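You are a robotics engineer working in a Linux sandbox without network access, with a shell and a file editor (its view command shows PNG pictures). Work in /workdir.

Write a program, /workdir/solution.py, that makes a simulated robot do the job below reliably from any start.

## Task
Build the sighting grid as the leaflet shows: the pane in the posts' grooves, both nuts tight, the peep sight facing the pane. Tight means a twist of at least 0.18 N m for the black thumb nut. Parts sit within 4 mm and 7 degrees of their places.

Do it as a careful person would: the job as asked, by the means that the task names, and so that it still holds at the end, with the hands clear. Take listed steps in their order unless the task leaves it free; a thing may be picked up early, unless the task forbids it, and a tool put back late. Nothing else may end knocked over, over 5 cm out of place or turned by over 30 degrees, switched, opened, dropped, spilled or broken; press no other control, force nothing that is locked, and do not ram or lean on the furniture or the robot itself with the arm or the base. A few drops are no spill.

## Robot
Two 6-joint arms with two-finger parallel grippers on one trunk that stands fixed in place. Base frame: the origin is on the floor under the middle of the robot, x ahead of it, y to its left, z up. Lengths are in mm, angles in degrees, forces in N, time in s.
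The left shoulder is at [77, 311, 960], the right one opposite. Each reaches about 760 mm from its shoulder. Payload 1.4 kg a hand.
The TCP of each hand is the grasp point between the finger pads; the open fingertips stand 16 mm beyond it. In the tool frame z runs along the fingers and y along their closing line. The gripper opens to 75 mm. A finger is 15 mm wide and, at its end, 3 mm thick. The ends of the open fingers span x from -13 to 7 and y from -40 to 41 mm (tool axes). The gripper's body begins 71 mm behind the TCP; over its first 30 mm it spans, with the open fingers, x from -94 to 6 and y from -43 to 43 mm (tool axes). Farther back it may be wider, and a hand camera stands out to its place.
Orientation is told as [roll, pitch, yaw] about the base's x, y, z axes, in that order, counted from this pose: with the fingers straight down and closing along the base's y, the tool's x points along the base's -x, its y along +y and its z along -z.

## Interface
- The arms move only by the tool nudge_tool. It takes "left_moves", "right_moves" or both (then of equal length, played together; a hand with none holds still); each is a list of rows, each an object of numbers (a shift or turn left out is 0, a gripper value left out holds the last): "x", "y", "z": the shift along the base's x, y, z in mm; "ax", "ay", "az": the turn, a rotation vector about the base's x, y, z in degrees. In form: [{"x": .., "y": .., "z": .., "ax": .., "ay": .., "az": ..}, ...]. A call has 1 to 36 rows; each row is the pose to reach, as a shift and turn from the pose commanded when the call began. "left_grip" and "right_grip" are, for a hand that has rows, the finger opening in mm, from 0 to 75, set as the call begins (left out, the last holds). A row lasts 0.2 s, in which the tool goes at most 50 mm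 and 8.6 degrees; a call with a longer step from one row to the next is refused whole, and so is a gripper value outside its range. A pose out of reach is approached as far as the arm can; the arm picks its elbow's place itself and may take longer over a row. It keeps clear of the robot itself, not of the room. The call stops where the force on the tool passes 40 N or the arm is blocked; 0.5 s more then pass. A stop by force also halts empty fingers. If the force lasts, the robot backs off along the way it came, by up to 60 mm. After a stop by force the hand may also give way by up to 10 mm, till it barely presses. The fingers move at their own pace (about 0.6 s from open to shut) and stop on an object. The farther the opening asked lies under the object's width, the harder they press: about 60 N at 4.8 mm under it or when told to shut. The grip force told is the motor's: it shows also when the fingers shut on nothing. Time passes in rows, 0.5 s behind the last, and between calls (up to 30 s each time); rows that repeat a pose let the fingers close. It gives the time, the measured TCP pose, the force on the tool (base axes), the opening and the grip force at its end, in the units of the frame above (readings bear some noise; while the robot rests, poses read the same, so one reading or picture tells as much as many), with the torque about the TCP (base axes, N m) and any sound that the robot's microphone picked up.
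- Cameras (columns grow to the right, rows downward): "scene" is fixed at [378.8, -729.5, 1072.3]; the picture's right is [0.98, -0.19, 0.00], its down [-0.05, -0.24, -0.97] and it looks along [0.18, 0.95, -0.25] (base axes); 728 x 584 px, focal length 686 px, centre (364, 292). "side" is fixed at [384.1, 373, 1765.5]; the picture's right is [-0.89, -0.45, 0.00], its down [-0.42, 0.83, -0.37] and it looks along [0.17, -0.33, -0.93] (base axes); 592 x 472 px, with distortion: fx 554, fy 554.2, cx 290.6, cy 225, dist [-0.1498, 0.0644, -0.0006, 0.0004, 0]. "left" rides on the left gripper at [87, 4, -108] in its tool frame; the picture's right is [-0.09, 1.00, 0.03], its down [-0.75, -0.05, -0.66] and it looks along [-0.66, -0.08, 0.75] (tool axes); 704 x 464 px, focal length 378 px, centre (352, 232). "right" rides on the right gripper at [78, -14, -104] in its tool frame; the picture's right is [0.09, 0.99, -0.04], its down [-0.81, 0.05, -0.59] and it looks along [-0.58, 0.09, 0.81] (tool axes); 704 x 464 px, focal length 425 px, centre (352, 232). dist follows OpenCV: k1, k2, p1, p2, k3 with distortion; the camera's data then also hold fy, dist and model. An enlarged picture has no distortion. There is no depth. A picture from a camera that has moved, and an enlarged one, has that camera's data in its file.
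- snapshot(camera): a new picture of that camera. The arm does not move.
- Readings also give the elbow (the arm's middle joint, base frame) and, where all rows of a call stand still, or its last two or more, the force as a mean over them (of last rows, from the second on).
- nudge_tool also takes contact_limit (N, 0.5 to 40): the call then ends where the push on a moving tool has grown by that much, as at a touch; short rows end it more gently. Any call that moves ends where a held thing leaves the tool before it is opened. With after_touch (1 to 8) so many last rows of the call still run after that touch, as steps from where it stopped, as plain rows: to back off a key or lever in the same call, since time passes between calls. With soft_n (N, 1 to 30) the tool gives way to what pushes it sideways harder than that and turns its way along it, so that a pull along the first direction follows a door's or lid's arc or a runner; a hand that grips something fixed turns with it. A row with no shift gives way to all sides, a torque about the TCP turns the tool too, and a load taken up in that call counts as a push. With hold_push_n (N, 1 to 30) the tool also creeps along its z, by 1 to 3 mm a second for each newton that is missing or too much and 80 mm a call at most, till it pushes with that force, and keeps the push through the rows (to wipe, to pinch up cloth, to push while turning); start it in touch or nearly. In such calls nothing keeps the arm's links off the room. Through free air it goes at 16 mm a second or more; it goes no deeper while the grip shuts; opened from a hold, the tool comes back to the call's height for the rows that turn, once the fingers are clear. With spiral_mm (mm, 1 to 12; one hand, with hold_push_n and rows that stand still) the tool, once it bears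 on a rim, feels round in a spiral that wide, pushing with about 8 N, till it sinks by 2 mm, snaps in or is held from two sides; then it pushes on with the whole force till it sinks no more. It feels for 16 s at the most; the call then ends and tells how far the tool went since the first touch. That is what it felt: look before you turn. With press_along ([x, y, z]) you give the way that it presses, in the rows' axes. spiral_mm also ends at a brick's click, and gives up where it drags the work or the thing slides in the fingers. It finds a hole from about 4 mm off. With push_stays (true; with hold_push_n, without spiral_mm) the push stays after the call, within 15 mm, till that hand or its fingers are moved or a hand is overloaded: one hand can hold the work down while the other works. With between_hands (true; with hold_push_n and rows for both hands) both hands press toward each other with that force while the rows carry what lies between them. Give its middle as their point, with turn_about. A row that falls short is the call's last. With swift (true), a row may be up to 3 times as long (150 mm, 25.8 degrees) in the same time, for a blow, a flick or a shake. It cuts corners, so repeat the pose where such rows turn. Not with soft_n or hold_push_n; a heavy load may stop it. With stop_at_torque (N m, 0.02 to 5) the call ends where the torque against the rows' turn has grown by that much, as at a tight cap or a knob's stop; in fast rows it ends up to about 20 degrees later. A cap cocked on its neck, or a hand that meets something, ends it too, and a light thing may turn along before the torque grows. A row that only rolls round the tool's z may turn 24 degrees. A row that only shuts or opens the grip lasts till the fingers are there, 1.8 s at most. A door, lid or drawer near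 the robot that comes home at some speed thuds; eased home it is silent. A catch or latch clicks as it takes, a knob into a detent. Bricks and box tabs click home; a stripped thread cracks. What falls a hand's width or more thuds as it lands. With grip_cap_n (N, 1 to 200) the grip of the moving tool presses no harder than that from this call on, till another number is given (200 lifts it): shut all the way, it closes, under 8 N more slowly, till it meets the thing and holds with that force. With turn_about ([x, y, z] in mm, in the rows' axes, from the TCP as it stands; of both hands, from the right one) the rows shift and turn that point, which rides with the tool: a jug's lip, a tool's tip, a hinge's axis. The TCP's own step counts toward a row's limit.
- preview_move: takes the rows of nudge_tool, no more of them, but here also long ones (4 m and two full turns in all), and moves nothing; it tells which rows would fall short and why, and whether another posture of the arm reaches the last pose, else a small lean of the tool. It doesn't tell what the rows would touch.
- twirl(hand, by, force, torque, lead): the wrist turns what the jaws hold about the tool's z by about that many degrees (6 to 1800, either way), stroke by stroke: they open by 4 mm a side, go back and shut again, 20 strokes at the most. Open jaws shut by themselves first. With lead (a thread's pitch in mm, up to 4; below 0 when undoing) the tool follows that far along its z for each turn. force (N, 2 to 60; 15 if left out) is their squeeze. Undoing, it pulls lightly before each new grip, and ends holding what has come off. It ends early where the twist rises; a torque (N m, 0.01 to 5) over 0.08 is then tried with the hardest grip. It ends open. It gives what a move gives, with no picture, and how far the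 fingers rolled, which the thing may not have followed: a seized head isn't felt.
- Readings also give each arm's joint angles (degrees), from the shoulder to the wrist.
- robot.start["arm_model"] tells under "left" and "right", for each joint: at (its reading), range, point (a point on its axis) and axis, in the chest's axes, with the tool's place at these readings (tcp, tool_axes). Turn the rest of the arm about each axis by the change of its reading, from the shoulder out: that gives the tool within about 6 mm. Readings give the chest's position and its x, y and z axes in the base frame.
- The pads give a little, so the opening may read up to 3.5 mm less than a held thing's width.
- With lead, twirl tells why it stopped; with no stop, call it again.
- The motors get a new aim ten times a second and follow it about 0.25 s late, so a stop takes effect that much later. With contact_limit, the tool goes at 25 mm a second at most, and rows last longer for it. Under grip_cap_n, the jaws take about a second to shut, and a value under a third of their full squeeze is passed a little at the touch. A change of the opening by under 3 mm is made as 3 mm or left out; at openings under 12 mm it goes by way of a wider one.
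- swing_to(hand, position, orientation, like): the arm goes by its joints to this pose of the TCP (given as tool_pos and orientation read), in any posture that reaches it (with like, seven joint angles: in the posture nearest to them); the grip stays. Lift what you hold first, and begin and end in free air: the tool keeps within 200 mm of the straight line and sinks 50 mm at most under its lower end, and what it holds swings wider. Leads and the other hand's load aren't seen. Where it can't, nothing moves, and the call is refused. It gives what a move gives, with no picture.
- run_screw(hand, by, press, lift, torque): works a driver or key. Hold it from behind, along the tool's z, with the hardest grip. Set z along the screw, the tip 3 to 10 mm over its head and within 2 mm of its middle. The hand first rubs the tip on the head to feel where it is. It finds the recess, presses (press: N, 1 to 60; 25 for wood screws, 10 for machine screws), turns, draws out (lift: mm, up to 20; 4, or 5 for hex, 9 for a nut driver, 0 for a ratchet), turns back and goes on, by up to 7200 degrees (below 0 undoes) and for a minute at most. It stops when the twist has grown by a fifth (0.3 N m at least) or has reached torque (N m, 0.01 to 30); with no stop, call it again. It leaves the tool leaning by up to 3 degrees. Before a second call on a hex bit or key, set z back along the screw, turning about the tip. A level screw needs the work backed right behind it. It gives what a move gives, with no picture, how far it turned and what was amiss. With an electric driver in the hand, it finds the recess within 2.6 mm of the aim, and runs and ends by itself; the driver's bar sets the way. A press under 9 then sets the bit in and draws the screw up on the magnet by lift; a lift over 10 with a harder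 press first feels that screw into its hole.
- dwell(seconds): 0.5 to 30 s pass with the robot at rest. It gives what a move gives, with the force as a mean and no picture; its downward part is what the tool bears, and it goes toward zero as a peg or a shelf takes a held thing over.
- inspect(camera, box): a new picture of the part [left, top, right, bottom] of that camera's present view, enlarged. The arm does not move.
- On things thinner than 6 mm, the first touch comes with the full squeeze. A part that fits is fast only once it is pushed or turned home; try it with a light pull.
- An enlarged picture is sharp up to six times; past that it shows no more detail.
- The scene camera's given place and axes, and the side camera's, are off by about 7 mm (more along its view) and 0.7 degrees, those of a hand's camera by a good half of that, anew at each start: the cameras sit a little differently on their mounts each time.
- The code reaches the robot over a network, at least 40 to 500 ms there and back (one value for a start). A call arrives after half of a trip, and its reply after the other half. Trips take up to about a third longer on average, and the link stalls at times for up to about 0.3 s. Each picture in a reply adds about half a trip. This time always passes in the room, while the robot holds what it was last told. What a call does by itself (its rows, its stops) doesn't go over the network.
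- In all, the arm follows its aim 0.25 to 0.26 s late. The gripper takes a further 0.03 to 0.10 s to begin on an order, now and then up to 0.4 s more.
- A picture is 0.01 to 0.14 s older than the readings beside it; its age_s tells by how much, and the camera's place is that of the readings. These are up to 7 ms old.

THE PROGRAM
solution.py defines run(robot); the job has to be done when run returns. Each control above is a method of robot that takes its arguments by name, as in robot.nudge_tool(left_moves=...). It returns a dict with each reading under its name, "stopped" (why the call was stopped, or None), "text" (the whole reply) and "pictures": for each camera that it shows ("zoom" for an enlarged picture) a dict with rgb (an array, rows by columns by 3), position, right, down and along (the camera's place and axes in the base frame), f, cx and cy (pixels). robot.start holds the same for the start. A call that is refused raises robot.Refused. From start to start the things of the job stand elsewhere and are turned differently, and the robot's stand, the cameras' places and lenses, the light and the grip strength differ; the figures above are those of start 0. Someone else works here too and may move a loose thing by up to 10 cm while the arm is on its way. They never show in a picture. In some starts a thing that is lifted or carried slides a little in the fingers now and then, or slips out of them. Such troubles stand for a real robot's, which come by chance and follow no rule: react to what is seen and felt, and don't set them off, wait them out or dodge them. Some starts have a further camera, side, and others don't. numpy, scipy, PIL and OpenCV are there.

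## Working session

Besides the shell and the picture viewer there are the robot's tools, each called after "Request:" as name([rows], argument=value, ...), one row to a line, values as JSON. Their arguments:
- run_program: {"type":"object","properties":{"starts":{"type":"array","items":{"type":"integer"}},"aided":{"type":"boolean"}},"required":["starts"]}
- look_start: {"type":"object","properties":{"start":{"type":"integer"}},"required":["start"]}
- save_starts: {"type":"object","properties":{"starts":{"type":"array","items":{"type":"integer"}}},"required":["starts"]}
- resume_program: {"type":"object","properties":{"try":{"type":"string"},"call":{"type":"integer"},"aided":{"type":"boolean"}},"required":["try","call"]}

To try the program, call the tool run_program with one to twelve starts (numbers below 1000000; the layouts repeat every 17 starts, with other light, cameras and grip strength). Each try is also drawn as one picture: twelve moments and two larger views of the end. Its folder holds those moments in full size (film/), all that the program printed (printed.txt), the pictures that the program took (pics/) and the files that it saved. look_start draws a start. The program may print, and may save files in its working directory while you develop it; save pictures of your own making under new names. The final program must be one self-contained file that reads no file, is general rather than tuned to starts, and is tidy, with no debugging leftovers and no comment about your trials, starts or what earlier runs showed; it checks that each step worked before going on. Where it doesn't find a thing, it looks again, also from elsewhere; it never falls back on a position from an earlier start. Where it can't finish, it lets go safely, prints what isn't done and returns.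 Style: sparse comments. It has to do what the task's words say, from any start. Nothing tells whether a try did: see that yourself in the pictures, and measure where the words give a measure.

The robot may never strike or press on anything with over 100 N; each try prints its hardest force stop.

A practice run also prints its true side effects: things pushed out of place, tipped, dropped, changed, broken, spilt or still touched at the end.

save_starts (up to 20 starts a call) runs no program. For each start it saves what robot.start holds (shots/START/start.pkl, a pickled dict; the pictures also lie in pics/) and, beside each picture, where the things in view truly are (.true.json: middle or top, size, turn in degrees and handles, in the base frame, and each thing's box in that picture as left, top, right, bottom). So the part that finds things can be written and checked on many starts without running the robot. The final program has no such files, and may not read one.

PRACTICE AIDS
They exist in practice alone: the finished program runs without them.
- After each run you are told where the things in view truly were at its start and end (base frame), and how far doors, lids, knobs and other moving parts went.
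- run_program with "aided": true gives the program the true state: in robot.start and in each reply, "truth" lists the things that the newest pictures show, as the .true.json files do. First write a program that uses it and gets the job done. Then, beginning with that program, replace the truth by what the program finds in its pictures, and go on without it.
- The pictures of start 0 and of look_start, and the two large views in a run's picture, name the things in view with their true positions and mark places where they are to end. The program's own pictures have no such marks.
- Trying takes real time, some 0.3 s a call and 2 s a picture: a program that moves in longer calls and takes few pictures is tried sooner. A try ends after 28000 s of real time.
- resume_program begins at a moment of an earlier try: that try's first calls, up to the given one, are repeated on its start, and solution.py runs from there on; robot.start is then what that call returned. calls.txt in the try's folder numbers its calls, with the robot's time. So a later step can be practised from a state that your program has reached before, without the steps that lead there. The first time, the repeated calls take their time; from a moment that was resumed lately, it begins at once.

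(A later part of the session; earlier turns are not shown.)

```bash
cd /workdir; cat src/90_job.py; cat exp/dbg.py
```

```text
TOUR = np.array([(30, 5, 90, 70, -15, -5), (40, -5, 90, 80, 0, 55), (30, 20, 78, 85, 0, 0),
                 (20, 5, 90, 70, -15, -80), (-15, 0, 95, 80, -10, -60), (-25, -5, 95, 70, 0, -100)]) * DEG
PARTS = (("post", POST), ("post", POST), ("pane", PANE), ("rail", RAIL), ("nut", NUT), ("nut", NUT),
         ("stem", STEM), ("peep sight", PEEP))


class Job(Worker):
    """Follows the leaflet, and takes stock anew whenever a step goes wrong."""

    def __init__(self, robot):
        super().__init__(robot)
        self.base, self.holder, self.stand, *self.parts = (
            Thing(name, shape, self.world.table)
            for name, shape in (("base", BASE), ("post holder", HOLDER), ("pane holder", STAND), *PARTS))
        self.failed, self.tight, self.move = [], [], None

    def occupant(self, seat):
        return next((part for part in self.world.things if part.seat and part.seat.name == seat.name), None)

    def seats(self):
        """The seats in the leaflet's order. Each may be asked for once those before it are filled."""
        sockets = [post_socket(self.base, index) for index in (0, 1)]
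        yield from sockets
        posts = [self.occupant(seat) for seat in sockets]
        yield from (grooves(posts), studs(posts), stud(posts[0], 0), stud(posts[1], 1))
        foot = socket("in the base", STEM, self.base, 0, STEM_Y)
        yield foot
        yield pin(self.occupant(foot), self.base)

    def free_berths(self, shape):
        berths = [berth(host, index) for host in self.world.things for index in range(len(host.shape.berths))]
        return [seat for seat in berths if seat.shape is shape and not self.occupant(seat)]

    def tour(self, variation):
        """Takes pictures of the whole table."""
        world = self.world
        for arm in world.arms:
            with contextlib.suppress(Setback):
                self.park(arm)
        pictures = [world.snapshot(camera) for camera in world.fixed]
        for arm in (arm for arm in world.arms if not arm.load):
            for stop in TOUR + variation * DEG * self.rng.uniform((-15, 0, -15, -25, -20, -20), (15, 15, 0, 0, 20, 20), TOUR.shape):
                with contextlib.suppress(Setback):
                    self.travel(arm, stop * arm.chain.sense[[0, 1, 1, 1, 0, 0]], 75)
                    pictures.append(world.snapshot(arm.side))
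        return pictures

    def survey(self):
        """Finds everything that is not where it was believed to be."""
        world, everything = self.world, [self.base, self.stand, self.holder, *self.parts]
        for variation in (0, 1, 1):
            if world.things:
                world.belief.unlearn(0.1 + 0.2 * variation)
                self.unsettle(*world.resting, by=2)
            finder, start = Finder(world, self.tour(variation)), world.belief.state()
            if world.things:
                finder.register()
            elif not finder.first(self.base):
                continue
            for group in (everything[:7], everything[7:]):
                if [thing for thing in group if not finder.confirms(thing) and self.search(finder, thing)]:
                    finder.start_afresh(start)
            world.clutter = Clutter(world, finder.views())
            trace("SURVEY", [thing.name for thing in everything if thing not in world.things], truth_check(world))
            if all(thing in world.things for thing in everything):
                return

    def search(self, finder, thing):
        """Looks for a thing in the seats where it may be, then on the table. What it holds goes with it."""
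        world = self.world
        riders = [other for other in world.things if other.rests_on(thing)]
        world.forget(thing, *riders)
        seats = [thing.seat] + [move.seat for move in self.failed[-1:] if move.thing is thing] + self.free_berths(thing.shape)
        seats = [seat for seat in seats if seat and seat.hosts and all(host in world.things for host in seat.hosts)]
        if finder.among(thing, seats):
            if thing.seat.hosts[0] is self.holder:
                world.turn_right(finder.pictures, thing, 4)
        elif thing.shape.rests and finder.find(thing):
            thing.seat = None
            if thing is self.base:
                world.turn_right(finder.pictures, thing, 2)
        else:
            return False
        if not thing.shape.berths:
            world.things += riders
        return True

    def in_the_way(self):
        """A move that takes a loose part from where the finished frame would shut it in, or None."""
        frame = self.base.T, np.array([-88, 36, 0]), np.array([88, 60, 165])
        for part in self.parts:
            if part in self.world.resting and not part.seat:
                now = Choice(self.world, part, self.failed)
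                if Choice(self.world, part, self.failed, [frame]).taking.min() > now.taking.min() + 1:
                    move = now.into([shelf(self.base)] * (part.shape is RAIL)) or now.into(now.spots(part.shape.rests[:1]))
                    if move:
                        return move
        return None

    def put_away(self, thing):
        """The best move that rids a hand of its load."""
        choice = Choice(self.world, thing)
        return choice.into(self.free_berths(thing.shape)) or choice.into(choice.spots(thing.shape.rests))

    def move_on(self, thing, seat):
        """What to do with a thing that is still in the hand: by turns, try its seat again or put it away."""
        again = Choice(self.world, thing).into([seat]) if thing.shape is seat.shape else None
        if again and sum(move.thing is thing for move in self.failed) % 2:
            return again
        return self.put_away(thing) or again

    def move_toward(self, seat):
        placed = [self.occupant(earlier) for earlier in itertools.takewhile(lambda s: s.name != seat.name, self.seats())]
        choices = [Choice(self.world, part, self.failed) for part in self.world.things
                   if part.shape is seat.shape and part not in placed]
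        moves = [choice.into([seat]) for choice in choices]
        if not any(move and move.cost < 5 for move in moves):
            stopovers = [post_socket(self.base, len(placed), quarters) for quarters in (1, 2, 3) if seat.shape is POST]
            moves = [choice.toward(seat, stopovers) for choice in choices]
        return min(filter(None, moves), key=lambda move: move.cost, default=None)

    def next_move(self, seat, first):
        for arm in self.world.arms:
            if arm.load:
                return self.move_on(arm.load, seat)
        return (first and self.in_the_way()) or self.move_toward(seat)

    def advance(self):
        """Does the next thing that has to be done, and tells whether there was one."""
        if self.base not in self.world.things:
            raise Setback("the base is not found")
        for number, seat in enumerate(self.seats()):
            part = self.occupant(seat)
            if not part:
                self.move = self.next_move(seat, number == 0)
                if not self.move:
                    raise Setback(f"the part that goes {seat.name} is not within reach")
                self.carry(self.move)
                self.move = None
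                return True
            if part.shape is NUT and part not in self.tight:
                Screwing(self, part).run()
                self.tight.append(part)
                return True
        return False

    def withdraw(self):
        """Backs the empty hands off the work."""
        for arm in self.world.arms:
            if arm.load and (arm.lost or arm.opening < HANDLING[arm.load.shape].widths[0] - 5):
                arm.load.attach(self.world.table)
                self.world.forget(arm.load)
                arm.load = None
            with contextlib.suppress(Setback):
                if not arm.load:
                    arm.jaws(min(arm.opening + 22, 75) if arm.grip < 20 else arm.grip)
                if Space(self.world, arm).clearance(arm.q[None], arm.opening)[0] < 12:
                    arm.slide(backed_off(arm.T, 40))

    def build(self):
        for arm in self.world.arms:
            self.world.fit([arm.view], *arm.fingers.values())
        for _ in range(SETBACKS):
            try:
                self.survey()
                if not self.advance():
                    return True
                while self.advance():
                    pass
            except Setback as setback:
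                print(f"Setback: {setback}")
                trace("SETBACK", setback)
                self.failed += filter(None, [self.move])
                self.move = None
                self.withdraw()
        return False


SETBACKS = 4


def run(robot):
    job = Job(robot)
    print("Done" if job.build() else "Not done", job.world.arms[1].reply["clock"])
import pickle, time, os, types
np.set_printoptions(precision=2, suppress=True, linewidth=200)
U6 = spread(1, 1)
DBG = dict(n=0, draw=True, dump=True, seen={}, t0=time.time(), log=None)
def trace(*a):
    if DBG['log'] is None: DBG['log'] = open('trace.txt', 'w')
    print('%5.0f' % (time.time()-DBG['t0']), *a, file=DBG['log'], flush=True)
class Dump(pickle.Pickler):
    def persistent_id(self, o):
        if isinstance(o, (type, Shape)):
            for k, v in list(globals().items())+[('FINGERS[%d]' % s, f) for s, f in FINGERS.items()]:
                if v is o: return k
        if o is DBG.get('robot') and o is not None: return 'None'
        if isinstance(o, Clutter):
            if not hasattr(o, 'saved') or not os.path.exists(DBG['dir']+o.saved):
                o.saved = 'c%04d' % DBG['n']; pickle.dump(o.__dict__, open(DBG['dir']+o.saved, 'wb'))
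            return 'load_clutter(where+"%s")' % o.saved
        if isinstance(o, Picture):
            if not hasattr(o, 'saved'):
                DBG['p'] = DBG.get('p', 0)+1; o.saved = 'p%04d' % DBG['p']
                pickle.dump({k: v for k, v in o.__dict__.items() if k in ('camera', 'f', 'centre', 'rgb', 'bend', 'size', 'told', 'stances')}, open(DBG['dir']+o.saved, 'wb'))
            return 'load_picture(where+"%s")' % o.saved
    def reducer_override(self, o):
        if isinstance(o, types.FunctionType) and '<locals>' in o.__qualname__:
            return Closure, (o.__qualname__.split('.')[0], dict(zip(o.__code__.co_freevars, (c.cell_contents for c in o.__closure__))))
        return NotImplemented
class Closure:
    def __new__(cls, outer, cells):
        code = [c for c in globals()[outer].__code__.co_consts if isinstance(c, types.CodeType)][0]
        return types.FunctionType(code, globals(), None, None, tuple(types.CellType(cells[k]) for k in code.co_freevars))
def load_clutter(f):
    p = Clutter.__new__(Clutter); p.__dict__.update(pickle.load(open(f, 'rb'))); return p
def load_picture(f):
    p = Picture.__new__(Picture); p.__dict__.update(pickle.load(open(f, 'rb'))); return p
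def load_dump(where, name):
    class L(pickle.Unpickler):
        def persistent_load(self, k): return eval(k, globals(), dict(where=where))
    return L(open(where+name, 'rb')).load()
def dump(name, w, *rest):
    if w.robot is None: return
    import os
    DBG['robot'] = w.robot; DBG['dir'] = 'dump/'; os.makedirs('dump', exist_ok=True)
    with open('dump/'+name, 'wb') as f: Dump(f).dump((w, *rest))
def _evidence(self, width, f=Outline.evidence):
    DBG['seen'][id(self)] = self; return f(self, width)
def _fit(world, pictures, *things, f=World.fit, **k):
    DBG['n'] += 1; DBG['seen'] = {}; T0 = things[0].T if things else None
    if DBG['dump']: dump('fit%03d' % DBG['n'], world, pictures, things)
    r = f(world, pictures, *things, **k); outlines = list(DBG['seen'].values())
    if not things: return r
    if len(things) > 3: trace('  fit', DBG['n'], 'all', pictures[0].camera, ' '.join('%s %.2f' % (o.thing.name[-4:], o.quality) for o in outlines))
    else: trace('  fit', DBG['n'], things[0].name[-5:], ' '.join('%s:%d/%.2f' % (o.picture.camera[:2], len(o), o.quality) for o in outlines), (step_between(T0, things[0].T)/U6).round(1))
    for o in outlines if DBG['draw'] else ():
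        p = o.picture
        if not hasattr(p, 'drawn'): p.drawn = p.rgb[..., ::-1].copy(); p.file = 'fit%03d_%s_%d.jpg' % (DBG['n'], p.camera, pictures.index(p))
        for u, v in o.pixels: cv2.circle(p.drawn, (int(u*16), int(v*16)), 12, (255, 0, 255), -1, 16, 4)
        if world.robot: cv2.imwrite(p.file, p.drawn)
    return r
def _glide(a, path, speed=28., *r, f=Arm.glide, **k):
    q0 = a.q; f(a, path, speed, *r, **k)
    with open('glides.pkl', 'ab') as h: pickle.dump((a.side, q0, np.array(path), a.q, speed, a.drag.copy(), a.joints.weight(a.q)), h)
def _read(a, r, f=Arm.read):
    x = [l for l in r.get('text', '').split('\n') if l and not l.startswith(('left_', 'right_', 'chest', 'clock', 'right joints', 'left joints'))]
    if x and r is not getattr(a, 'reply', r): trace('TEXT', x)
    f(a, r)
Outline.evidence, World.fit, Arm.glide, Arm.read = _evidence, _fit, _glide, _read
KIND={'grid frame base':BASE,'grooved post':POST,'grid pane':PANE,'top rail':RAIL,'sight stem':STEM,'peep sight':PEEP,'black thumb nut':NUT,'post holder':HOLDER,'pane holder':STAND}
def truth_check(world):
    tr = DBG.get('truth'); B = [t for t in world.things if t.shape is BASE]
    if not tr or not B: return ''
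    x = [x for x in tr if KIND.get(x['name']) is BASE][-1]; M = upright(*x['centre'], x['yaw']*DEG)@inv(upright(*B[0].middle, yaw_of(B[0].T)))
    return 'base %d/%d ' % (norm(B[0].middle-x['centre']), yaw_of(M)/DEG)+' '.join('%.0f' % min([norm(at(M, t.middle)-x['centre']) for x in tr if KIND.get(x['name']) is t.shape]+[999]) for t in world.things)
def _snapshot(world, camera):
    r = world.robot.snapshot(camera=camera)
    for x in r.get('truth', ()):
        tr = DBG.setdefault('truth', [])
        if x['name'] in KIND and not any(y['name'] == x['name'] and norm(np.subtract(x['centre'], y['centre'])) < 1.5 for y in tr):
            tr.append(x); print(DBG['n'], r['clock'] if 'clock' in r else '', x['name'], x['centre'], x['yaw'], x['tilt'], file=open('truth.txt', 'a'))
    return Picture(camera, r['pictures'][camera], world.stances)
World.snapshot = _snapshot
def _advance(job, f=Job.advance):
    DBG['step'] = DBG.get('step', 0)+1; trace('STEP', DBG['step'], 'clock', max(a.reply['clock'] for a in job.world.arms)); dump('step%d' % DBG['step'], job.world, job); return f(job)
def _free(job, f=Job.withdraw):
    DBG['free'] = DBG.get('free', 0)+1; trace('FREE', DBG['free'], 'clock', max(a.reply['clock'] for a in job.world.arms)); dump('free%d' % DBG['free'], job.world, job); return f(job)
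Job.advance, Job.withdraw = _advance, _free
def resumed(robot, where, name):
    w, job = load_dump(where+'dump/', name); w.robot = robot
    for a in w.arms: a.robot = robot
    return job
```

```bash
cd /workdir; cat src/10_geom.py src/15_kin.py src/20_shapes.py src/25_parts.py
```

```text
"""Builds the sighting grid: posts, pane, top rail, thumb nuts, sight stem and peep sight.

Lengths are in mm and angles in radians. Poses are 4 x 4 matrices in the base frame.
"""
import contextlib
import functools
import itertools

import cv2
import numpy as np
from scipy import ndimage
from scipy.linalg import block_diag
from scipy.spatial import ConvexHull
from scipy.spatial.distance import cdist
from scipy.spatial.transform import Rotation

DEG = np.pi / 180
UP = np.array([0.0, 0.0, 1.0])
FINGERS_DOWN = np.diag([-1.0, 1.0, -1.0])


def rot(axis, angle):
    """Rotation matrices about a coordinate axis, for one angle or an array of them."""
    angle = np.asarray(angle, float)
    i, j = (axis + 1) % 3, (axis + 2) % 3
    R = np.zeros(angle.shape + (3, 3))
    R[..., axis, axis] = 1
    R[..., i, i] = R[..., j, j] = np.cos(angle)
    R[..., j, i] = np.sin(angle)
    R[..., i, j] = -np.sin(angle)
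    return R


def pose(p=(0, 0, 0), R=np.eye(3)):
    p, R = np.asarray(p, float), np.asarray(R, float)
    T = np.zeros(np.broadcast_shapes(p.shape[:-1], R.shape[:-2]) + (4, 4))
    T[..., :3, :3], T[..., :3, 3], T[..., 3, 3] = R, p, 1
    return T


def upright(x, y, z, yaw=0.0):
    return pose(np.stack(np.broadcast_arrays(x, y, z), -1), rot(2, yaw))


def inv(T):
    Rt = np.swapaxes(T[..., :3, :3], -1, -2)
    return pose(-(Rt @ T[..., :3, 3:])[..., 0], Rt)


def apply(T, points):
    return points @ np.swapaxes(T[..., :3, :3], -1, -2) + T[..., None, :3, 3]


def at(T, point):
    return T[..., :3, :3] @ np.asarray(point, float) + T[..., :3, 3]


def exp_rot(v):
    return cv2.Rodrigues(np.asarray(v, float))[0]


def log_rot(R):
    return Rotation.from_matrix(R).as_rotvec()


def moved(T, step):
    """T shifted by step[:3] and turned about its own origin by step[3:], in the outer frame."""
    return pose(T[:3, 3] + step[:3], exp_rot(step[3:]) @ T[:3, :3])


def step_between(A, B):
    return np.r_[B[:3, 3] - A[:3, 3], log_rot(B[:3, :3] @ A[:3, :3].T)]


def lever(d):
    """Turns a step about one point into the same step about a point that lies d farther."""
    A = np.eye(6)
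    A[:3, 3:] = [[0, d[2], -d[1]], [-d[2], 0, d[0]], [d[1], -d[0], 0]]
    return A


def axes_of(T):
    return np.kron(np.eye(2), T[:3, :3])


def spread(mm, degrees):
    return np.r_[np.ones(3) * mm, np.ones(3) * degrees * DEG]


def shifted(T, shift):
    return pose(T[..., :3, 3] + shift, T[..., :3, :3])


def yaw_of(T):
    return np.arctan2(T[..., 1, 0], T[..., 0, 0])


def tilt_of(T):
    return np.arccos(np.clip(T[..., 2, 2], -1, 1))


def wrap(angle, period=2 * np.pi):
    return (angle + period / 2) % period - period / 2


def norm(v):
    return np.linalg.norm(v, axis=-1)


def unit(v):
    return v / np.maximum(norm(v), 1e-9)[..., None]
class Chain:
    """Kinematics of one arm, with both arms' joints counted in the right arm's sense."""

    def __init__(self, start, side):
        model = start["arm_model"][side]
        joints = [0, 1, 3, 4, 5, 6]
        mirror = 1 if side == "right" else -1
        self.sense = np.array([mirror, 1, 1, 1, mirror, mirror])
        self.zero = np.array([0, 0, 0, 0, 90, 0])
        point, axis = np.array(model["point"])[joints], np.array(model["axis"])[joints]
        ends = self.from_readings(np.array(model["range"]).T)
        self.low, self.high = ends.min(0), ends.max(0)
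        wrist = point[4] + axis[4] * ((point[5] - point[4]) @ axis[4])
        upper, fore = point[2] - point[1], point[3] - point[2]
        self.root = np.round(np.r_[point[0, :2], point[1, 2]] + start["chest position"])
        self.offset = norm(point[1, :2] - point[0, :2])
        self.upper, self.fore, self.link = norm(upper), norm(fore), norm(wrist - point[3])
        self.bend = self.from_readings(model["at"])[2] - np.arccos(unit(upper) @ unit(fore))
        self.tool = np.array(model["tool_axes"]) @ (model["tcp"] - wrist)

    def from_readings(self, angles):
        return (np.asarray(angles, float)[..., [0, 1, 3, 4, 5, 6]] - self.zero) * self.sense * DEG

    def frames(self, q):
        """The frames of the six links and of the tool, stacked along the third last axis."""
        q = np.asarray(q, float)
        steps = [pose(self.root, rot(2, q[..., 0])),
                 pose((self.offset, 0, 0), rot(1, q[..., 1])),
                 pose((0, 0, self.upper), rot(1, q[..., 2] - self.bend)),
                 pose((0, 0, self.fore), rot(1, q[..., 3] + self.bend)),
                 pose((0, 0, self.link), rot(0, q[..., 4])),
                 pose((0, 0, 0), rot(2, q[..., 5])),
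                 pose(self.tool)]
        return np.stack(list(itertools.accumulate(steps, np.matmul)), axis=-3)

    def forward(self, q):
        return self.frames(q)[..., 6, :, :]

    def jacobian(self, q):
        F = self.frames(q)
        axes = F[range(6), :3, [2, 1, 1, 1, 0, 2]]
        return np.c_[np.cross(axes, F[6, :3, 3] - F[:6, :3, 3]), axes].T

    def inverse(self, T):
        """Joint angles for tool poses, and the angle they leave to the nearest limit."""
        R = T[..., :3, :3]
        wrist = T[..., :3, 3] - R @ self.tool - self.root
        turn = np.arctan2(wrist[..., 1], wrist[..., 0])
        L = rot(2, -turn) @ R
        pitch = np.arctan2(L[..., 0, 2], L[..., 2, 2]) % (2 * np.pi)
        lean = -np.arcsin(np.clip(L[..., 1, 2], -1, 1))
        roll = np.arctan2(L[..., 1, 0], L[..., 1, 1])
        out = norm(wrist[..., :2]) - self.offset - self.link * np.sin(pitch)
        up = wrist[..., 2] - self.link * np.cos(pitch)
        cos = (out ** 2 + up ** 2 - self.upper ** 2 - self.fore ** 2) / (2 * self.upper * self.fore)
        elbow = np.arccos(np.clip(cos, -1, 1))
        shoulder = np.arctan2(out, up) - np.arctan2(self.fore * np.sin(elbow), self.upper + self.fore * np.cos(elbow))
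        q = np.stack([turn, shoulder, elbow + self.bend, pitch - shoulder - elbow - self.bend, lean, roll], -1)
        room = np.minimum(q - self.low, self.high - q).min(-1)
        return q, np.minimum(room, np.where(cos < 1, elbow, 1 - cos) - 12 * DEG)
def square(w, d=None, x=0.0, y=0.0):
    return np.array([[1, -1], [1, 1], [-1, 1], [-1, -1]]) * [w / 2, (d or w) / 2] + [x, y]


def circle(diameter, x=0.0, y=0.0, sides=24):
    a = np.arange(sides) * 2 * np.pi / sides
    return np.c_[np.cos(a), np.sin(a)] * diameter / 2 * (1 + (np.pi / sides) ** 2 / 3) + [x, y]


class Solid:
    """The convex hull of some corners."""

    def __init__(self, corners):
        self.corners = np.asarray(corners, float)
        self.planes = np.unique(ConvexHull(self.corners).equations.round(6), axis=0)

    def outside(self, points):
        """How far each point is outside, at the least."""
        return (points @ self.planes[:, :3].T + self.planes[:, 3]).max(-1)

    def blocks(self, eye, points, margin):
        """Whether it lies between the eye and each point."""
        normal, offset = self.planes[:, :3], self.planes[:, 3] - margin
        a, b = normal @ eye + offset, points @ normal.T + offset
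        t = a / np.where(np.abs(a - b) < 1e-9, 1e-9, a - b)
        enter = np.where((a > 0) & (b <= 0), t, 0).max(1)
        leave = np.where((a <= 0) & (b > 0), t, 1).min(1)
        return (enter < leave) & ~((a > 0) & (b > 0)).any(1)


class Shape:
    """A part as solids, and as points along the edges that a camera can see."""

    SPACING = 0.8

    def __init__(self, colour, period=2 * np.pi):
        self.colour, self.period = colour, period
        self.solids, self.boxes, self.rests, self.marks, self.berths = [], [], [], [], []
        self.edges = np.zeros((0, 17))

    def add(self, outline, low, high, T=np.eye(4), plain=False):
        """A prism. A plain one shows only its contour."""
        rings = [apply(T, np.c_[outline, np.full(len(outline), z)]) for z in (low, high)]
        corners = np.vstack(rings)
        self.boxes.append((corners.min(0), corners.max(0)))
        self.solids.append(Solid(corners))
        sides = unit(np.cross(np.roll(rings[0], -1, 0) - rings[0], rings[1] - rings[0]))
        for i in range(len(outline)):
            j = (i + 1) % len(outline)
            self.line(rings[0][i], rings[0][j], sides[i], -T[:3, 2], plain)
            self.line(rings[1][i], rings[1][j], sides[i], T[:3, 2], plain)
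            if np.cross(sides[i], sides[j]) @ T[:3, 2] > 0:
                self.line(rings[0][j], rings[1][j], sides[i], sides[j], plain or len(outline) > 12)
        return self

    def hole(self, outline, z):
        """The rim of a dark opening in a top face."""
        ring = np.c_[outline, np.full(len(outline), z)]
        for a, b in zip(ring, np.roll(ring, -1, 0)):
            self.line(a, b, UP, UP, False, unit(np.cross(UP, b - a)))
        return self

    def mark(self, point, normal, aside):
        """A dark spot on a face, which is lighter to both sides of it. It tells which way round the part is."""
        self.marks.append(np.array([point, normal, aside], float))
        return self

    def resting(self, period, about_x=0, about_y=0):
        """A way to lie on the table, which looks the same again after a turn by period."""
        R = rot(0, about_x * DEG) @ rot(1, about_y * DEG)
        self.rests.append((pose((*-(R @ self.middle)[:2], -(self.corners @ R[2]).min(initial=0)), R), period))
        return self

    def line(self, a, b, face1, face2, plain, dark=(0, 0, 0)):
        n = max(1, round(norm(b - a) / self.SPACING))
        points = a + (b - a) * ((np.arange(n) + 0.5) / n)[:, None]
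        rest = np.r_[unit(b - a), face1, face2, dark, plain, norm(b - a) / n]
        self.edges = np.vstack([self.edges, np.c_[points, np.tile(rest, (n, 1))]])

    def corners(self):
        return np.vstack([s.corners for s in self.solids])

    def middle(self):
        return (self.corners.min(0) + self.corners.max(0)) / 2

    def radius(self):
        return norm(self.corners - self.middle).max()

    def sketch(self):
        """A few points that span the part."""
        points = self.edges[:, :3]
        return points[np.unique(np.round(points / 12), axis=0, return_index=True)[1]]

    def core(self):
        """A few points well inside the part."""
        points = np.random.default_rng(0).uniform(self.corners.min(0), self.corners.max(0), (2000, 3))
        depth = -np.min([solid.outside(points) for solid in self.solids], 0)
        points, chosen = points[depth > max(1, 0.15 * depth.max())], [0]
        while len(chosen) < 32:
            chosen.append(cdist(points, points[chosen]).min(1).argmax())
        return points[chosen] + 0.08 * (self.middle - points[chosen])
BASE_TOP = 22.0
POST_X, POST_Y, STEM_Y = 74.0, 48.0, -52.0
TENON, POST_TOP, THREAD_TOP, STUD_TOP = 16.0, 126.0, 147.5, 155.0
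PANE_HEIGHT, RAIL_HEIGHT, NUT_HEIGHT = 108.0, 15.0, 16.0
STEM_TOP, PIN_TOP = 42.0, 53.0
ON_EDGE = pose(R=rot(0, np.pi / 2))
GROOVED = np.array([[12, -12], [12, -2.2], [6.2, -2.2], [6.2, 2.2], [12, 2.2], [12, 12], [-12, 12], [-12, -12]])

BASE = (Shape("wood").add(square(200, 150), 0, BASE_TOP)
        .hole(square(17.2, x=POST_X, y=POST_Y), BASE_TOP)
        .hole(square(17.2, x=-POST_X, y=POST_Y), BASE_TOP)
        .hole(square(12.9, y=STEM_Y), BASE_TOP))
POST = (Shape("wood").add(GROOVED, TENON, POST_TOP)
        .add(square(16), 0.6, TENON, plain=True)
        .add(circle(5.8), POST_TOP, STUD_TOP - 0.5, plain=True))
PANE = (Shape("black", np.pi)
        .add(square(10, 3, x=62), 0, PANE_HEIGHT, plain=True).add(square(10, 3, x=-62), 0, PANE_HEIGHT, plain=True)
        .add(square(134, 3), 0, 7, plain=True).add(square(134, 3), PANE_HEIGHT - 7, PANE_HEIGHT, plain=True)
        .add(square(120, 1), 4, PANE_HEIGHT - 4, plain=True))
RAIL = (Shape("wood", np.pi).add(square(176, 24), 0, RAIL_HEIGHT)
        .hole(circle(7.6, POST_X), RAIL_HEIGHT).hole(circle(7.6, -POST_X), RAIL_HEIGHT))
NUT = (Shape("black", 0).add(circle(25.7), 5.8, NUT_HEIGHT - 0.8).add(circle(15.8), 0, 5.8, plain=True)
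       .hole(circle(6.8), NUT_HEIGHT))
STEM = (Shape("wood", np.pi / 2).add(square(17.7), TENON + 0.4, STEM_TOP - 0.4)
        .add(square(11.8), 0.6, TENON + 0.4, plain=True)
        .add(square(8), STEM_TOP - 0.4, PIN_TOP - 0.5, plain=True))
PEEP = Shape("brass", np.pi).add(square(18), 0, 16.8).add(circle(28.2, y=30), -2, 2, ON_EDGE)
HOLDER = Shape("white", np.pi).add(square(56, 176), 0, 21)
STAND = Shape("white", np.pi).add(square(60, 156), 0, 24)
TRUNK = (Shape("black").add(square(245, 880, x=42.5), 795, 880).add(square(110, 100, x=-5), 880, 1700)
         .add(square(110, 100, 65, 300), 880, 1000).add(square(110, 100, 65, -300), 880, 1000))

for spot in ((POST_X, POST_Y), (-POST_X, POST_Y), (0, STEM_Y)):
    BASE.mark((*spot, BASE_TOP), UP, (16, 0, 0))
for level in range(40, 125, 12):
    POST.mark((12, 0, level), (1, 0, 0), (0, 7, 0))

HOLDER.berths = [(POST, pose((0, y, 5))) for y in (-62, 0, 62)]
STAND.berths = [(PANE, upright(0, 0, 4, np.pi / 2))]

BASE.resting(np.pi)
HOLDER.resting(np.pi)
STAND.resting(np.pi)
POST.resting(2 * np.pi, about_y=90)
RAIL.resting(np.pi)
NUT.resting(0).resting(0, 180).resting(2 * np.pi, 90)
STEM.resting(np.pi / 2).resting(2 * np.pi, 90)
PEEP.resting(np.pi).resting(2 * np.pi, 97).resting(2 * np.pi, about_y=80.5)

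FINGER_BACK = np.array([[7, 2.3, 15], [7, 4.5, 4], [7, 6.1, -8], [7, 12.7, -25], [7, 21.6, -46], [7, 24.7, -60]])
FINGER_SLOPE = np.array([[7, 0, 16], [-4.6, 0, 16], [-10.3, 0, 10], [-18.7, 0, 0], [-26.9, 0, -13], [-43.8, 0, -38]])


def finger_shape(side):
    """A finger, with its pad in the plane y = 0."""
    shape, mirror = Shape("black"), np.array([1.0, side, 1.0])
    x, y, _ = np.eye(3)
    for line, faces in ((FINGER_BACK * mirror, (x, x)), (FINGER_SLOPE * mirror, (y, -y))):
        for a, b in zip(line, line[1:]):
            shape.line(a, b, *faces, False)
    root = [[7, 0, -62], [-66, 0, -62], [-66, 12, -62]]
    shape.solids.append(Solid(np.vstack([FINGER_BACK, FINGER_SLOPE, root]) * mirror))
    return shape


FINGERS = {side: finger_shape(side) for side in (1, -1)}
PALM = Shape("black").add(square(106, 90, x=-44), -90, -59)
```

```bash
cd /workdir; cat src/70_plan.py src/75_seats.py src/78_choice.py
```

```text
class Space:
    """The room that one arm has among the things, the clutter and the rest of the robot."""

    def __init__(self, world, arm, without=(), alone=False, planned=()):
        self.arm, self.floor, self.clutter = arm, world.table.place[2], world.clutter
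        boxes = [(np.eye(4), *box) for box in TRUNK.boxes]
        self.trunk = Boxes(boxes)
        boxes += [(thing.T, *box) for thing in world.things if thing is not arm.load and thing not in without
                  for box in thing.shape.boxes]
        self.boxes = Boxes(boxes + list(planned))
        other = world.other(arm)
        self.others = None if alone else np.c_[other.body(other.q, other.opening)]
        self.load = None
        if arm.load and arm.load not in without:
            self.load = apply(arm.load.local, arm.load.shape.sketch)

    def gap(self, points):
        gap = np.minimum(self.boxes.distance(points), points[..., 2] - self.floor)
        if self.clutter:
            gap = np.minimum(gap, self.clutter.distance(points))
        if self.others is not None:
            near = cdist(points.reshape(-1, 3), self.others[:, :3]) - self.others[:, 3]
            gap = np.minimum(gap, near.min(1).reshape(gap.shape) - 12)
        return gap

    def clearance(self, q, opening):
        arm = self.arm
        centres, radii = arm.body(q, opening)
        gaps = [(self.gap(centres[:, 4:]) - radii[4:]).min(1), norm(centres[:, :9] - centres[:, -1:]).min(1) - 60]
        # The robot keeps off its trunk by its own readings, which differ from the true angles.
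        hand = arm.hand(opening)
        as_read = apply(arm.chain.forward(q + arm.joints.read - arm.q), hand[:, :3])
        gaps.append((self.trunk.distance(as_read) - hand[:, 3]).min(1) - 6)
        if self.load is not None:
            points = apply(arm.forward(q), self.load)
            gaps += [self.gap(points).min(1), norm(centres[:, :7, None] - points[:, None]).min((1, 2)) - 55]
        return np.min(gaps, 0)

    def route(self, goal, rng):
        """A path of joint angles from where the arm is, or None."""
        arm, ends = self.arm, np.array([self.arm.q, goal])
        at_ends = self.clearance(ends, arm.opening)
        scale = np.array([450, 450, 380, 270, 220, 110])

        def free(a, b, margin):
            q = np.linspace(a, b, 2 + int(norm((b - a) * scale) / 14))
            needed = np.minimum((at_ends - 1.5 + 0.12 * norm((q[:, None] - ends) * scale)).min(1), margin)
            return all((self.clearance(q[k::3], arm.opening) >= needed[k::3]).all() for k in range(min(3, len(q))))

        for margin in (24, 14, 8, 5) if at_ends[1] > -4 else ():
            if free(*ends, margin):
                return ends[1:]
            trees = [[[end]] for end in ends]
            for attempt in range(160):
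                tree, other = trees[attempt % 2], trees[1 - attempt % 2]
                path, daring = tree[rng.integers(len(tree))], min(attempt / 30, 1) * rng.random() * 2
                blend = path[-1] + (other[0][0] - path[-1]) * rng.random() ** 2 * 0.5 * daring
                step = rng.normal(size=6) * daring * spread(10 + attempt / 3, 6 + attempt / 10)
                step[2] += rng.uniform(20, 180) / len(path)
                q = np.clip(arm.inverse(moved(arm.forward(blend), step))[0], arm.chain.low + 0.06, arm.chain.high - 0.06)
                q[2] = max(q[2], arm.chain.bend + 20 * DEG)
                if not free(path[-1], q, margin):
                    continue
                tree.append(path + [q])
                for rest in sorted(other, key=lambda p: norm(np.diff(p + [q], axis=0) * scale).sum())[:5]:
                    if free(q, rest[-1], margin):
                        whole = tree[-1] + rest[::-1]
                        return np.array(whole[::-1] if attempt % 2 else whole)[1:]
        return None


class Boxes:
    def __init__(self, boxes):
        frames = inv(np.array([T @ pose((low + high) / 2) for T, low, high in boxes]))
        self.turn, self.shift = np.float32(frames[:, :3, :3].transpose(2, 1, 0).reshape(3, -1)), np.float32(frames[:, :3, 3].T)
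        self.half = np.float32([(high - low) / 2 for _, low, high in boxes]).T

    def distance(self, points):
        local = (np.float32(points).reshape(-1, 3) @ self.turn).reshape(-1, *self.half.shape) + self.shift
        beyond = np.maximum(np.abs(local) - self.half, 0)
        return np.sqrt((beyond * beyond).sum(1).min(1)).reshape(points.shape[:-1])


PINCH = np.array([-2.0, 0.0, 8.0])


def grasp(x, z, azimuth, tilt, reach=np.inf):
    """The tool's pose in a thing's frame when the fingertips go down to z, and at most reach past its middle."""
    R = rot(1, -tilt) @ FINGERS_DOWN
    tip = (FINGER_SLOPE[:4] - PINCH) @ R.T
    back = np.sign(tilt) * max((np.sign(tilt) * tip[:, 0]).max() - reach, 0)
    return upright(x, 0, z - tip[:, 2].min(), azimuth) @ pose((-back, 0, 0), R) @ pose(-PINCH)


class Handling:
    """How a kind of part is held. Shallow grasps serve to stand a lying part up."""

    def __init__(self, width, opening, force, depth, azimuths, sites=(0,), steepest=75, may_lie=False):
        self.opening, self.force = opening, force
        tilts = [(tilt * DEG, np.inf) for tilt in range(-45, steepest + 1, 5)]
        if may_lie:
            tilts += [(way * tilt * DEG, width / 2 - 3) for tilt in np.r_[30:90:7.5, 90:136:15] for way in (1, -1)]
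        ways = [(x, depth, azimuth * DEG, *tilt) for x in sites for azimuth in azimuths for tilt in tilts]
        self.grasps, self.widths = np.array([grasp(*way) for way in ways]), np.full(len(ways), width)
        self.costs = np.array([(x / 60) ** 2 + 0.2 * (tilt - 0.6) ** 2 + 1.5 * np.isfinite(reach) for x, _, _, tilt, reach in ways])

    def also(self, other, cost, turn=np.eye(4)):
        self.grasps = np.vstack([self.grasps, turn @ other.grasps])
        self.widths, self.costs = np.r_[self.widths, other.widths], np.r_[self.costs, other.costs + cost]


HANDLING = {POST: Handling(24, 48, 40, 98, (0, 90, 180, 270), may_lie=True),
            PANE: Handling(3, 26, 45, 90, (0, 180), range(-48, 49, 12), 85),
            RAIL: Handling(24, 46, 40, 3, (0, 180), (-45, -25, 0, 25, 45)),
            NUT: Handling(26, 46, 25, 3.5, range(0, 360, 30), steepest=50, may_lie=True),
            STEM: Handling(18, 42, 25, 22, (0, 90, 180, 270), may_lie=True),
            PEEP: Handling(18, 44, 25, 3.5, (0, 180), steepest=50, may_lie=True)}
HANDLING[NUT].also(HANDLING[NUT], 0.5, pose((0, 0, NUT_HEIGHT), rot(0, np.pi)))
HANDLING[PEEP].also(Handling(28, 44, 25, 19, (90, 270), may_lie=True), 1.0)


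def backed_off(T, distance):
    return shifted(T, unit(0.5 * UP - T[..., :3, 2]) * distance)


def strain(arm, T):
    """Joint angles for tool poses, and how awkward they are; infinite out of reach."""
    q, room = arm.inverse(T)
    elbow = np.maximum(q[..., 2] - arm.chain.bend, 0.01)
    cost = (35 * DEG / elbow) ** 2 + np.exp(-np.maximum(room, 0) / (5 * DEG)) * 3 + (q[..., 4] / (65 * DEG)) ** 4
    return q, np.where(room > 2.5 * DEG, cost, np.inf)


def rate(space, shape, T, grasps, lift):
    """The cost of each grasp for taking or leaving a part at T, lifting it straight by lift."""
    how, tool = HANDLING[shape], T @ grasps
    q, cost = strain(space.arm, np.stack([tool, shifted(tool, lift * UP), backed_off(tool, 25), backed_off(tool, 50)], 1))
    cost = np.where((tool[:, 2, 2] < 0.1) & (np.abs(tool[:, 2, 1]) < 0.3), cost @ [0.45, 0.45, 0.05, 0.05], np.inf)
    good = np.isfinite(cost)
    if good.any():
        gap = np.minimum(space.clearance(q[good][:, :2].reshape(-1, 6), how.widths[0]).reshape(-1, 2).min(1),
                         space.clearance(q[good][:, [0, 2, 3]].reshape(-1, 6), how.opening).reshape(-1, 3).min(1))
        hand = space.arm.hand(how.opening)
        own = np.min([solid.outside(apply(grasps[good], hand[:, :3])) for solid in shape.solids], 0) - hand[:, 3]
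        cost[good] += np.where(np.minimum(gap, own.min(1)) > 1, 2 * np.exp(-np.maximum(gap, 0) / 3), np.inf)
    return cost
class Seat:
    """Where a part can stay. It goes in straight down by depth, with its ends at +-reach along its x."""

    def __init__(self, name, shape, hosts, where, depth=0.0, reach=0.0, play=1.0, standoff=0.0):
        self.name, self.shape, self.hosts, self.where = name, shape, hosts, where
        self.depth, self.reach, self.play, self.standoff = depth, reach, play, standoff
        self.slack = 20 if depth > 100 else 0

    @property
    def holder(self):
        """What a part in this seat moves with, or None."""
        return self.hosts[0].parent if len(self.hosts) > 1 else next(iter(self.hosts), None)

    def above(self, height):
        """The part's pose when it is this high over the mouth."""
        T = self.where()
        return shifted(T, (self.depth + height) * (T[:3, 2] if self.hosts else UP))

    def short_of(self, T, arm):
        """The pose T, moved toward an arm as far as it takes to be clear of what stands round the mouth."""
        normal = self.where()[:3, 1]
        return shifted(T, normal * self.standoff * np.sign(normal @ (arm.chain.root - T[:3, 3])))

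    def poses(self):
        """All the poses in which the part fills the seat."""
        return self.where() @ upright(0, 0, 0, np.arange(0, 6.28, self.shape.period or np.pi / 6))

    def heights(self, thing):
        """How high the two ends of a part are over the mouth."""
        return apply(inv(self.above(0)) @ thing.T, np.outer((-1, 1), (self.reach, 0, 0)))[:, 2]


def spot(shape, table, T):
    local = inv(table.T) @ T
    return Seat("on the table", shape, [], lambda: table.T @ local)


def shelf(base):
    return Seat("on the base", RAIL, [base], lambda: base.T @ pose((0, -42, BASE_TOP)), reach=POST_X)


def berth(host, index, yaw=0.0):
    shape, local = host.shape.berths[index]
    depth = host.shape.corners[:, 2].max() - local[2, 3]
    return Seat(f"in place {index + 1} of the {host.name}", shape, [host], lambda: host.T @ local @ upright(0, 0, 0, yaw),
                depth, *((8, 1.0) if shape is POST else (65, 0.5)))


def socket(name, shape, base, x, y, yaw=0.0):
    return Seat(name, shape, [base], lambda: base.T @ upright(x, y, BASE_TOP - TENON, yaw), TENON, 8, 0.7)


def post_socket(base, index, quarters=0):
    """A post's seat in the base, turned by so many quarters from where its groove faces inward."""
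    name = f"{'turned wrongly ' if quarters else ''}in socket {index + 1}"
    return socket(name, POST, base, (2 * index - 1) * POST_X, POST_Y, (2 * index + quarters) * np.pi / 2)


def across(posts, mouth, depth):
    """The level pose midway between the posts at a height of theirs, lowered by depth."""
    a, b = (at(post.T, mouth) for post in posts)
    return upright(*((a + b) / 2 - depth * UP), np.arctan2(b[1] - a[1], b[0] - a[0]))


def grooves(posts):
    depth = POST_TOP - TENON
    return Seat("in the grooves", PANE, posts, lambda: across(posts, (9, 0, POST_TOP), depth), depth, 65, 0.35, 28)


def studs(posts):
    depth = STUD_TOP - POST_TOP
    return Seat("on the posts", RAIL, posts, lambda: across(posts, (0, 0, STUD_TOP), depth), depth, POST_X, 0.55)


def stud(post, index):
    """Where a nut rests before it is turned."""
    return Seat(f"on stud {index + 1}", NUT, [post], lambda: post.T @ pose((0, 0, THREAD_TOP)), STUD_TOP - THREAD_TOP, 0, 0.5)


def pin(stem, base):
    def where():
        quarters = np.round(yaw_of(inv(stem.T) @ base.T) / (np.pi / 2))
        return stem.T @ upright(0, 0, STEM_TOP, quarters * np.pi / 2)
    return Seat("on the stem", PEEP, [stem], where, PIN_TOP - STEM_TOP, 4, 0.6)
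class Move:
    """One arm takes a thing with a grasp, leaning its hand if need be, and leaves it in a seat, turned like target."""

    def __init__(self, cost, arm, thing, grip, width, lean, seat, target):
        self.cost, self.arm, self.thing, self.seat = cost, arm, thing, seat
        self.grip, self.width, self.lean = grip, width, lean
        self.turn = inv(seat.where()) @ target

    def above(self, height):
        return self.seat.above(height) @ self.turn


def lift_for(thing):
    return 16 + max(thing.seat.depth if thing.seat else 0, 12)


class Choice:
    """The ways in which the two arms can move one thing, or the arm that holds it can leave it."""

    REGRASP = 2.5
    LEANS = pose(PINCH - np.outer((0, 4, 4), UP), rot(0, np.array([0, 9, -9]) * DEG)) @ pose(-PINCH)

    def __init__(self, world, thing, failed=(), planned=()):
        self.world, self.thing, how = world, thing, HANDLING[thing.shape]
        self.spaces = [Space(world, arm, [thing], True, planned) for arm in world.arms]
        if any(arm.load is thing for arm in world.arms):
            self.grasps, self.leans = inv(thing.local)[None], np.zeros((2, 1), int)
            self.taking = np.array([[0 if arm.load is thing else np.inf] for arm in world.arms])
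            return
        self.grasps, self.own = how.grasps, np.tile(how.costs, (2, 1))
        for move in failed:
            if move.thing is thing:
                apart = norm((self.grasps - move.grip)[:, :3].reshape(-1, 12) / np.tile((0.3, 0.3, 0.3, 30), 3))
                self.own[world.arms.index(move.arm)] += 0.2 + 0.8 * np.exp(-apart ** 2)
        leans = self.LEANS[:1 if thing.seat else None]
        taking = np.array([0.5 * self.costs(thing.T, lift_for(thing), lean) + 2 * (k > 0) for k, lean in enumerate(leans)])
        self.taking, self.leans = taking.min(0) + self.own, taking.argmin(0)

    def costs(self, T, lift, lean=np.eye(4)):
        return np.array([rate(space, self.thing.shape, T, self.grasps @ lean, lift) for space in self.spaces])

    def leaving(self, seat, T):
        """The costs of leaving the thing in a seat. In a deep one it may slide down the last bit by itself."""
        return np.min([self.costs(shifted(T, slack * UP), seat.depth + 10 - slack) + slack / 15 for slack in {0, seat.slack}], 0)

    def best(self, ends, leaving):
        """The cheapest move to one of the ends (seat, pose), given the costs of leaving the thing there, or None."""
        total = self.taking + np.reshape(leaving, (-1, *self.taking.shape))
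        if not np.isfinite(total).any():
            return None
        end, arm, grip = np.unravel_index(total.argmin(), total.shape)
        return Move(total.min(), self.world.arms[arm], self.thing, self.grasps[grip], HANDLING[self.thing.shape].widths[grip],
                    self.LEANS[self.leans[arm, grip]], *ends[end])

    def spots(self, rests):
        """Seats on free parts of the table within easy reach."""
        world, shape, seats = self.world, self.thing.shape, []
        cells = ground(AREA, Clutter.CELL, world.table.place[2])
        free = np.minimum(world.clutter.room, self.spaces[0].boxes.distance(cells + 10 * UP))
        for T in (upright(0, 0, 0, yaw) @ rest for rest, period in rests for yaw in np.arange(0, period or 0.1, np.pi / 6)):
            footprint = np.unique(np.round(apply(T, shape.sketch)[:, :2] / Clutter.CELL).astype(int), axis=0)
            room = np.min([np.roll(free, -offset, (0, 1)) for offset in footprint], 0)
            for wish in ((340, 0), (340, 170), (340, -170), (320, 320), (320, -320)):
                cost = np.where(room > 18, norm(cells[..., :2] - wish) + 3 * np.maximum(55 - room, 0), np.inf)
                if cost.min() < 250:
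                    seats.append(spot(shape, world.table, shifted(T, cells[np.unravel_index(cost.argmin(), cost.shape)])))
        return seats

    def into(self, seats):
        """The best move straight into one of the seats."""
        ends = [(seat, T) for seat in seats for T in seat.poses()]
        return self.best(ends, [self.leaving(*end) for end in ends])

    def toward(self, seat, stopovers):
        """The move into a seat, or the first of several by way of the stopovers or the table if that is much easier."""
        rests = [rest for rest in self.thing.shape.rests if tilt_of(self.thing.T) > 0.5 or tilt_of(rest[0]) < 0.5]
        ends = [(stop, T) for stop in [seat, *stopovers, *self.spots(rests)] for T in stop.poses()]
        final = np.array([stop is seat for stop, _ in ends])[:, None, None]
        there = np.array([self.leaving(*end) for end in ends])
        leaving = np.where(final, there, np.inf)
        for _ in range(3):
            onward = (0.5 * there + self.own + leaving.min(0)).min((1, 2), keepdims=True)
            leaving = np.where(final, there, 0.5 * there + self.REGRASP + onward)
        return self.best(ends, leaving)
```

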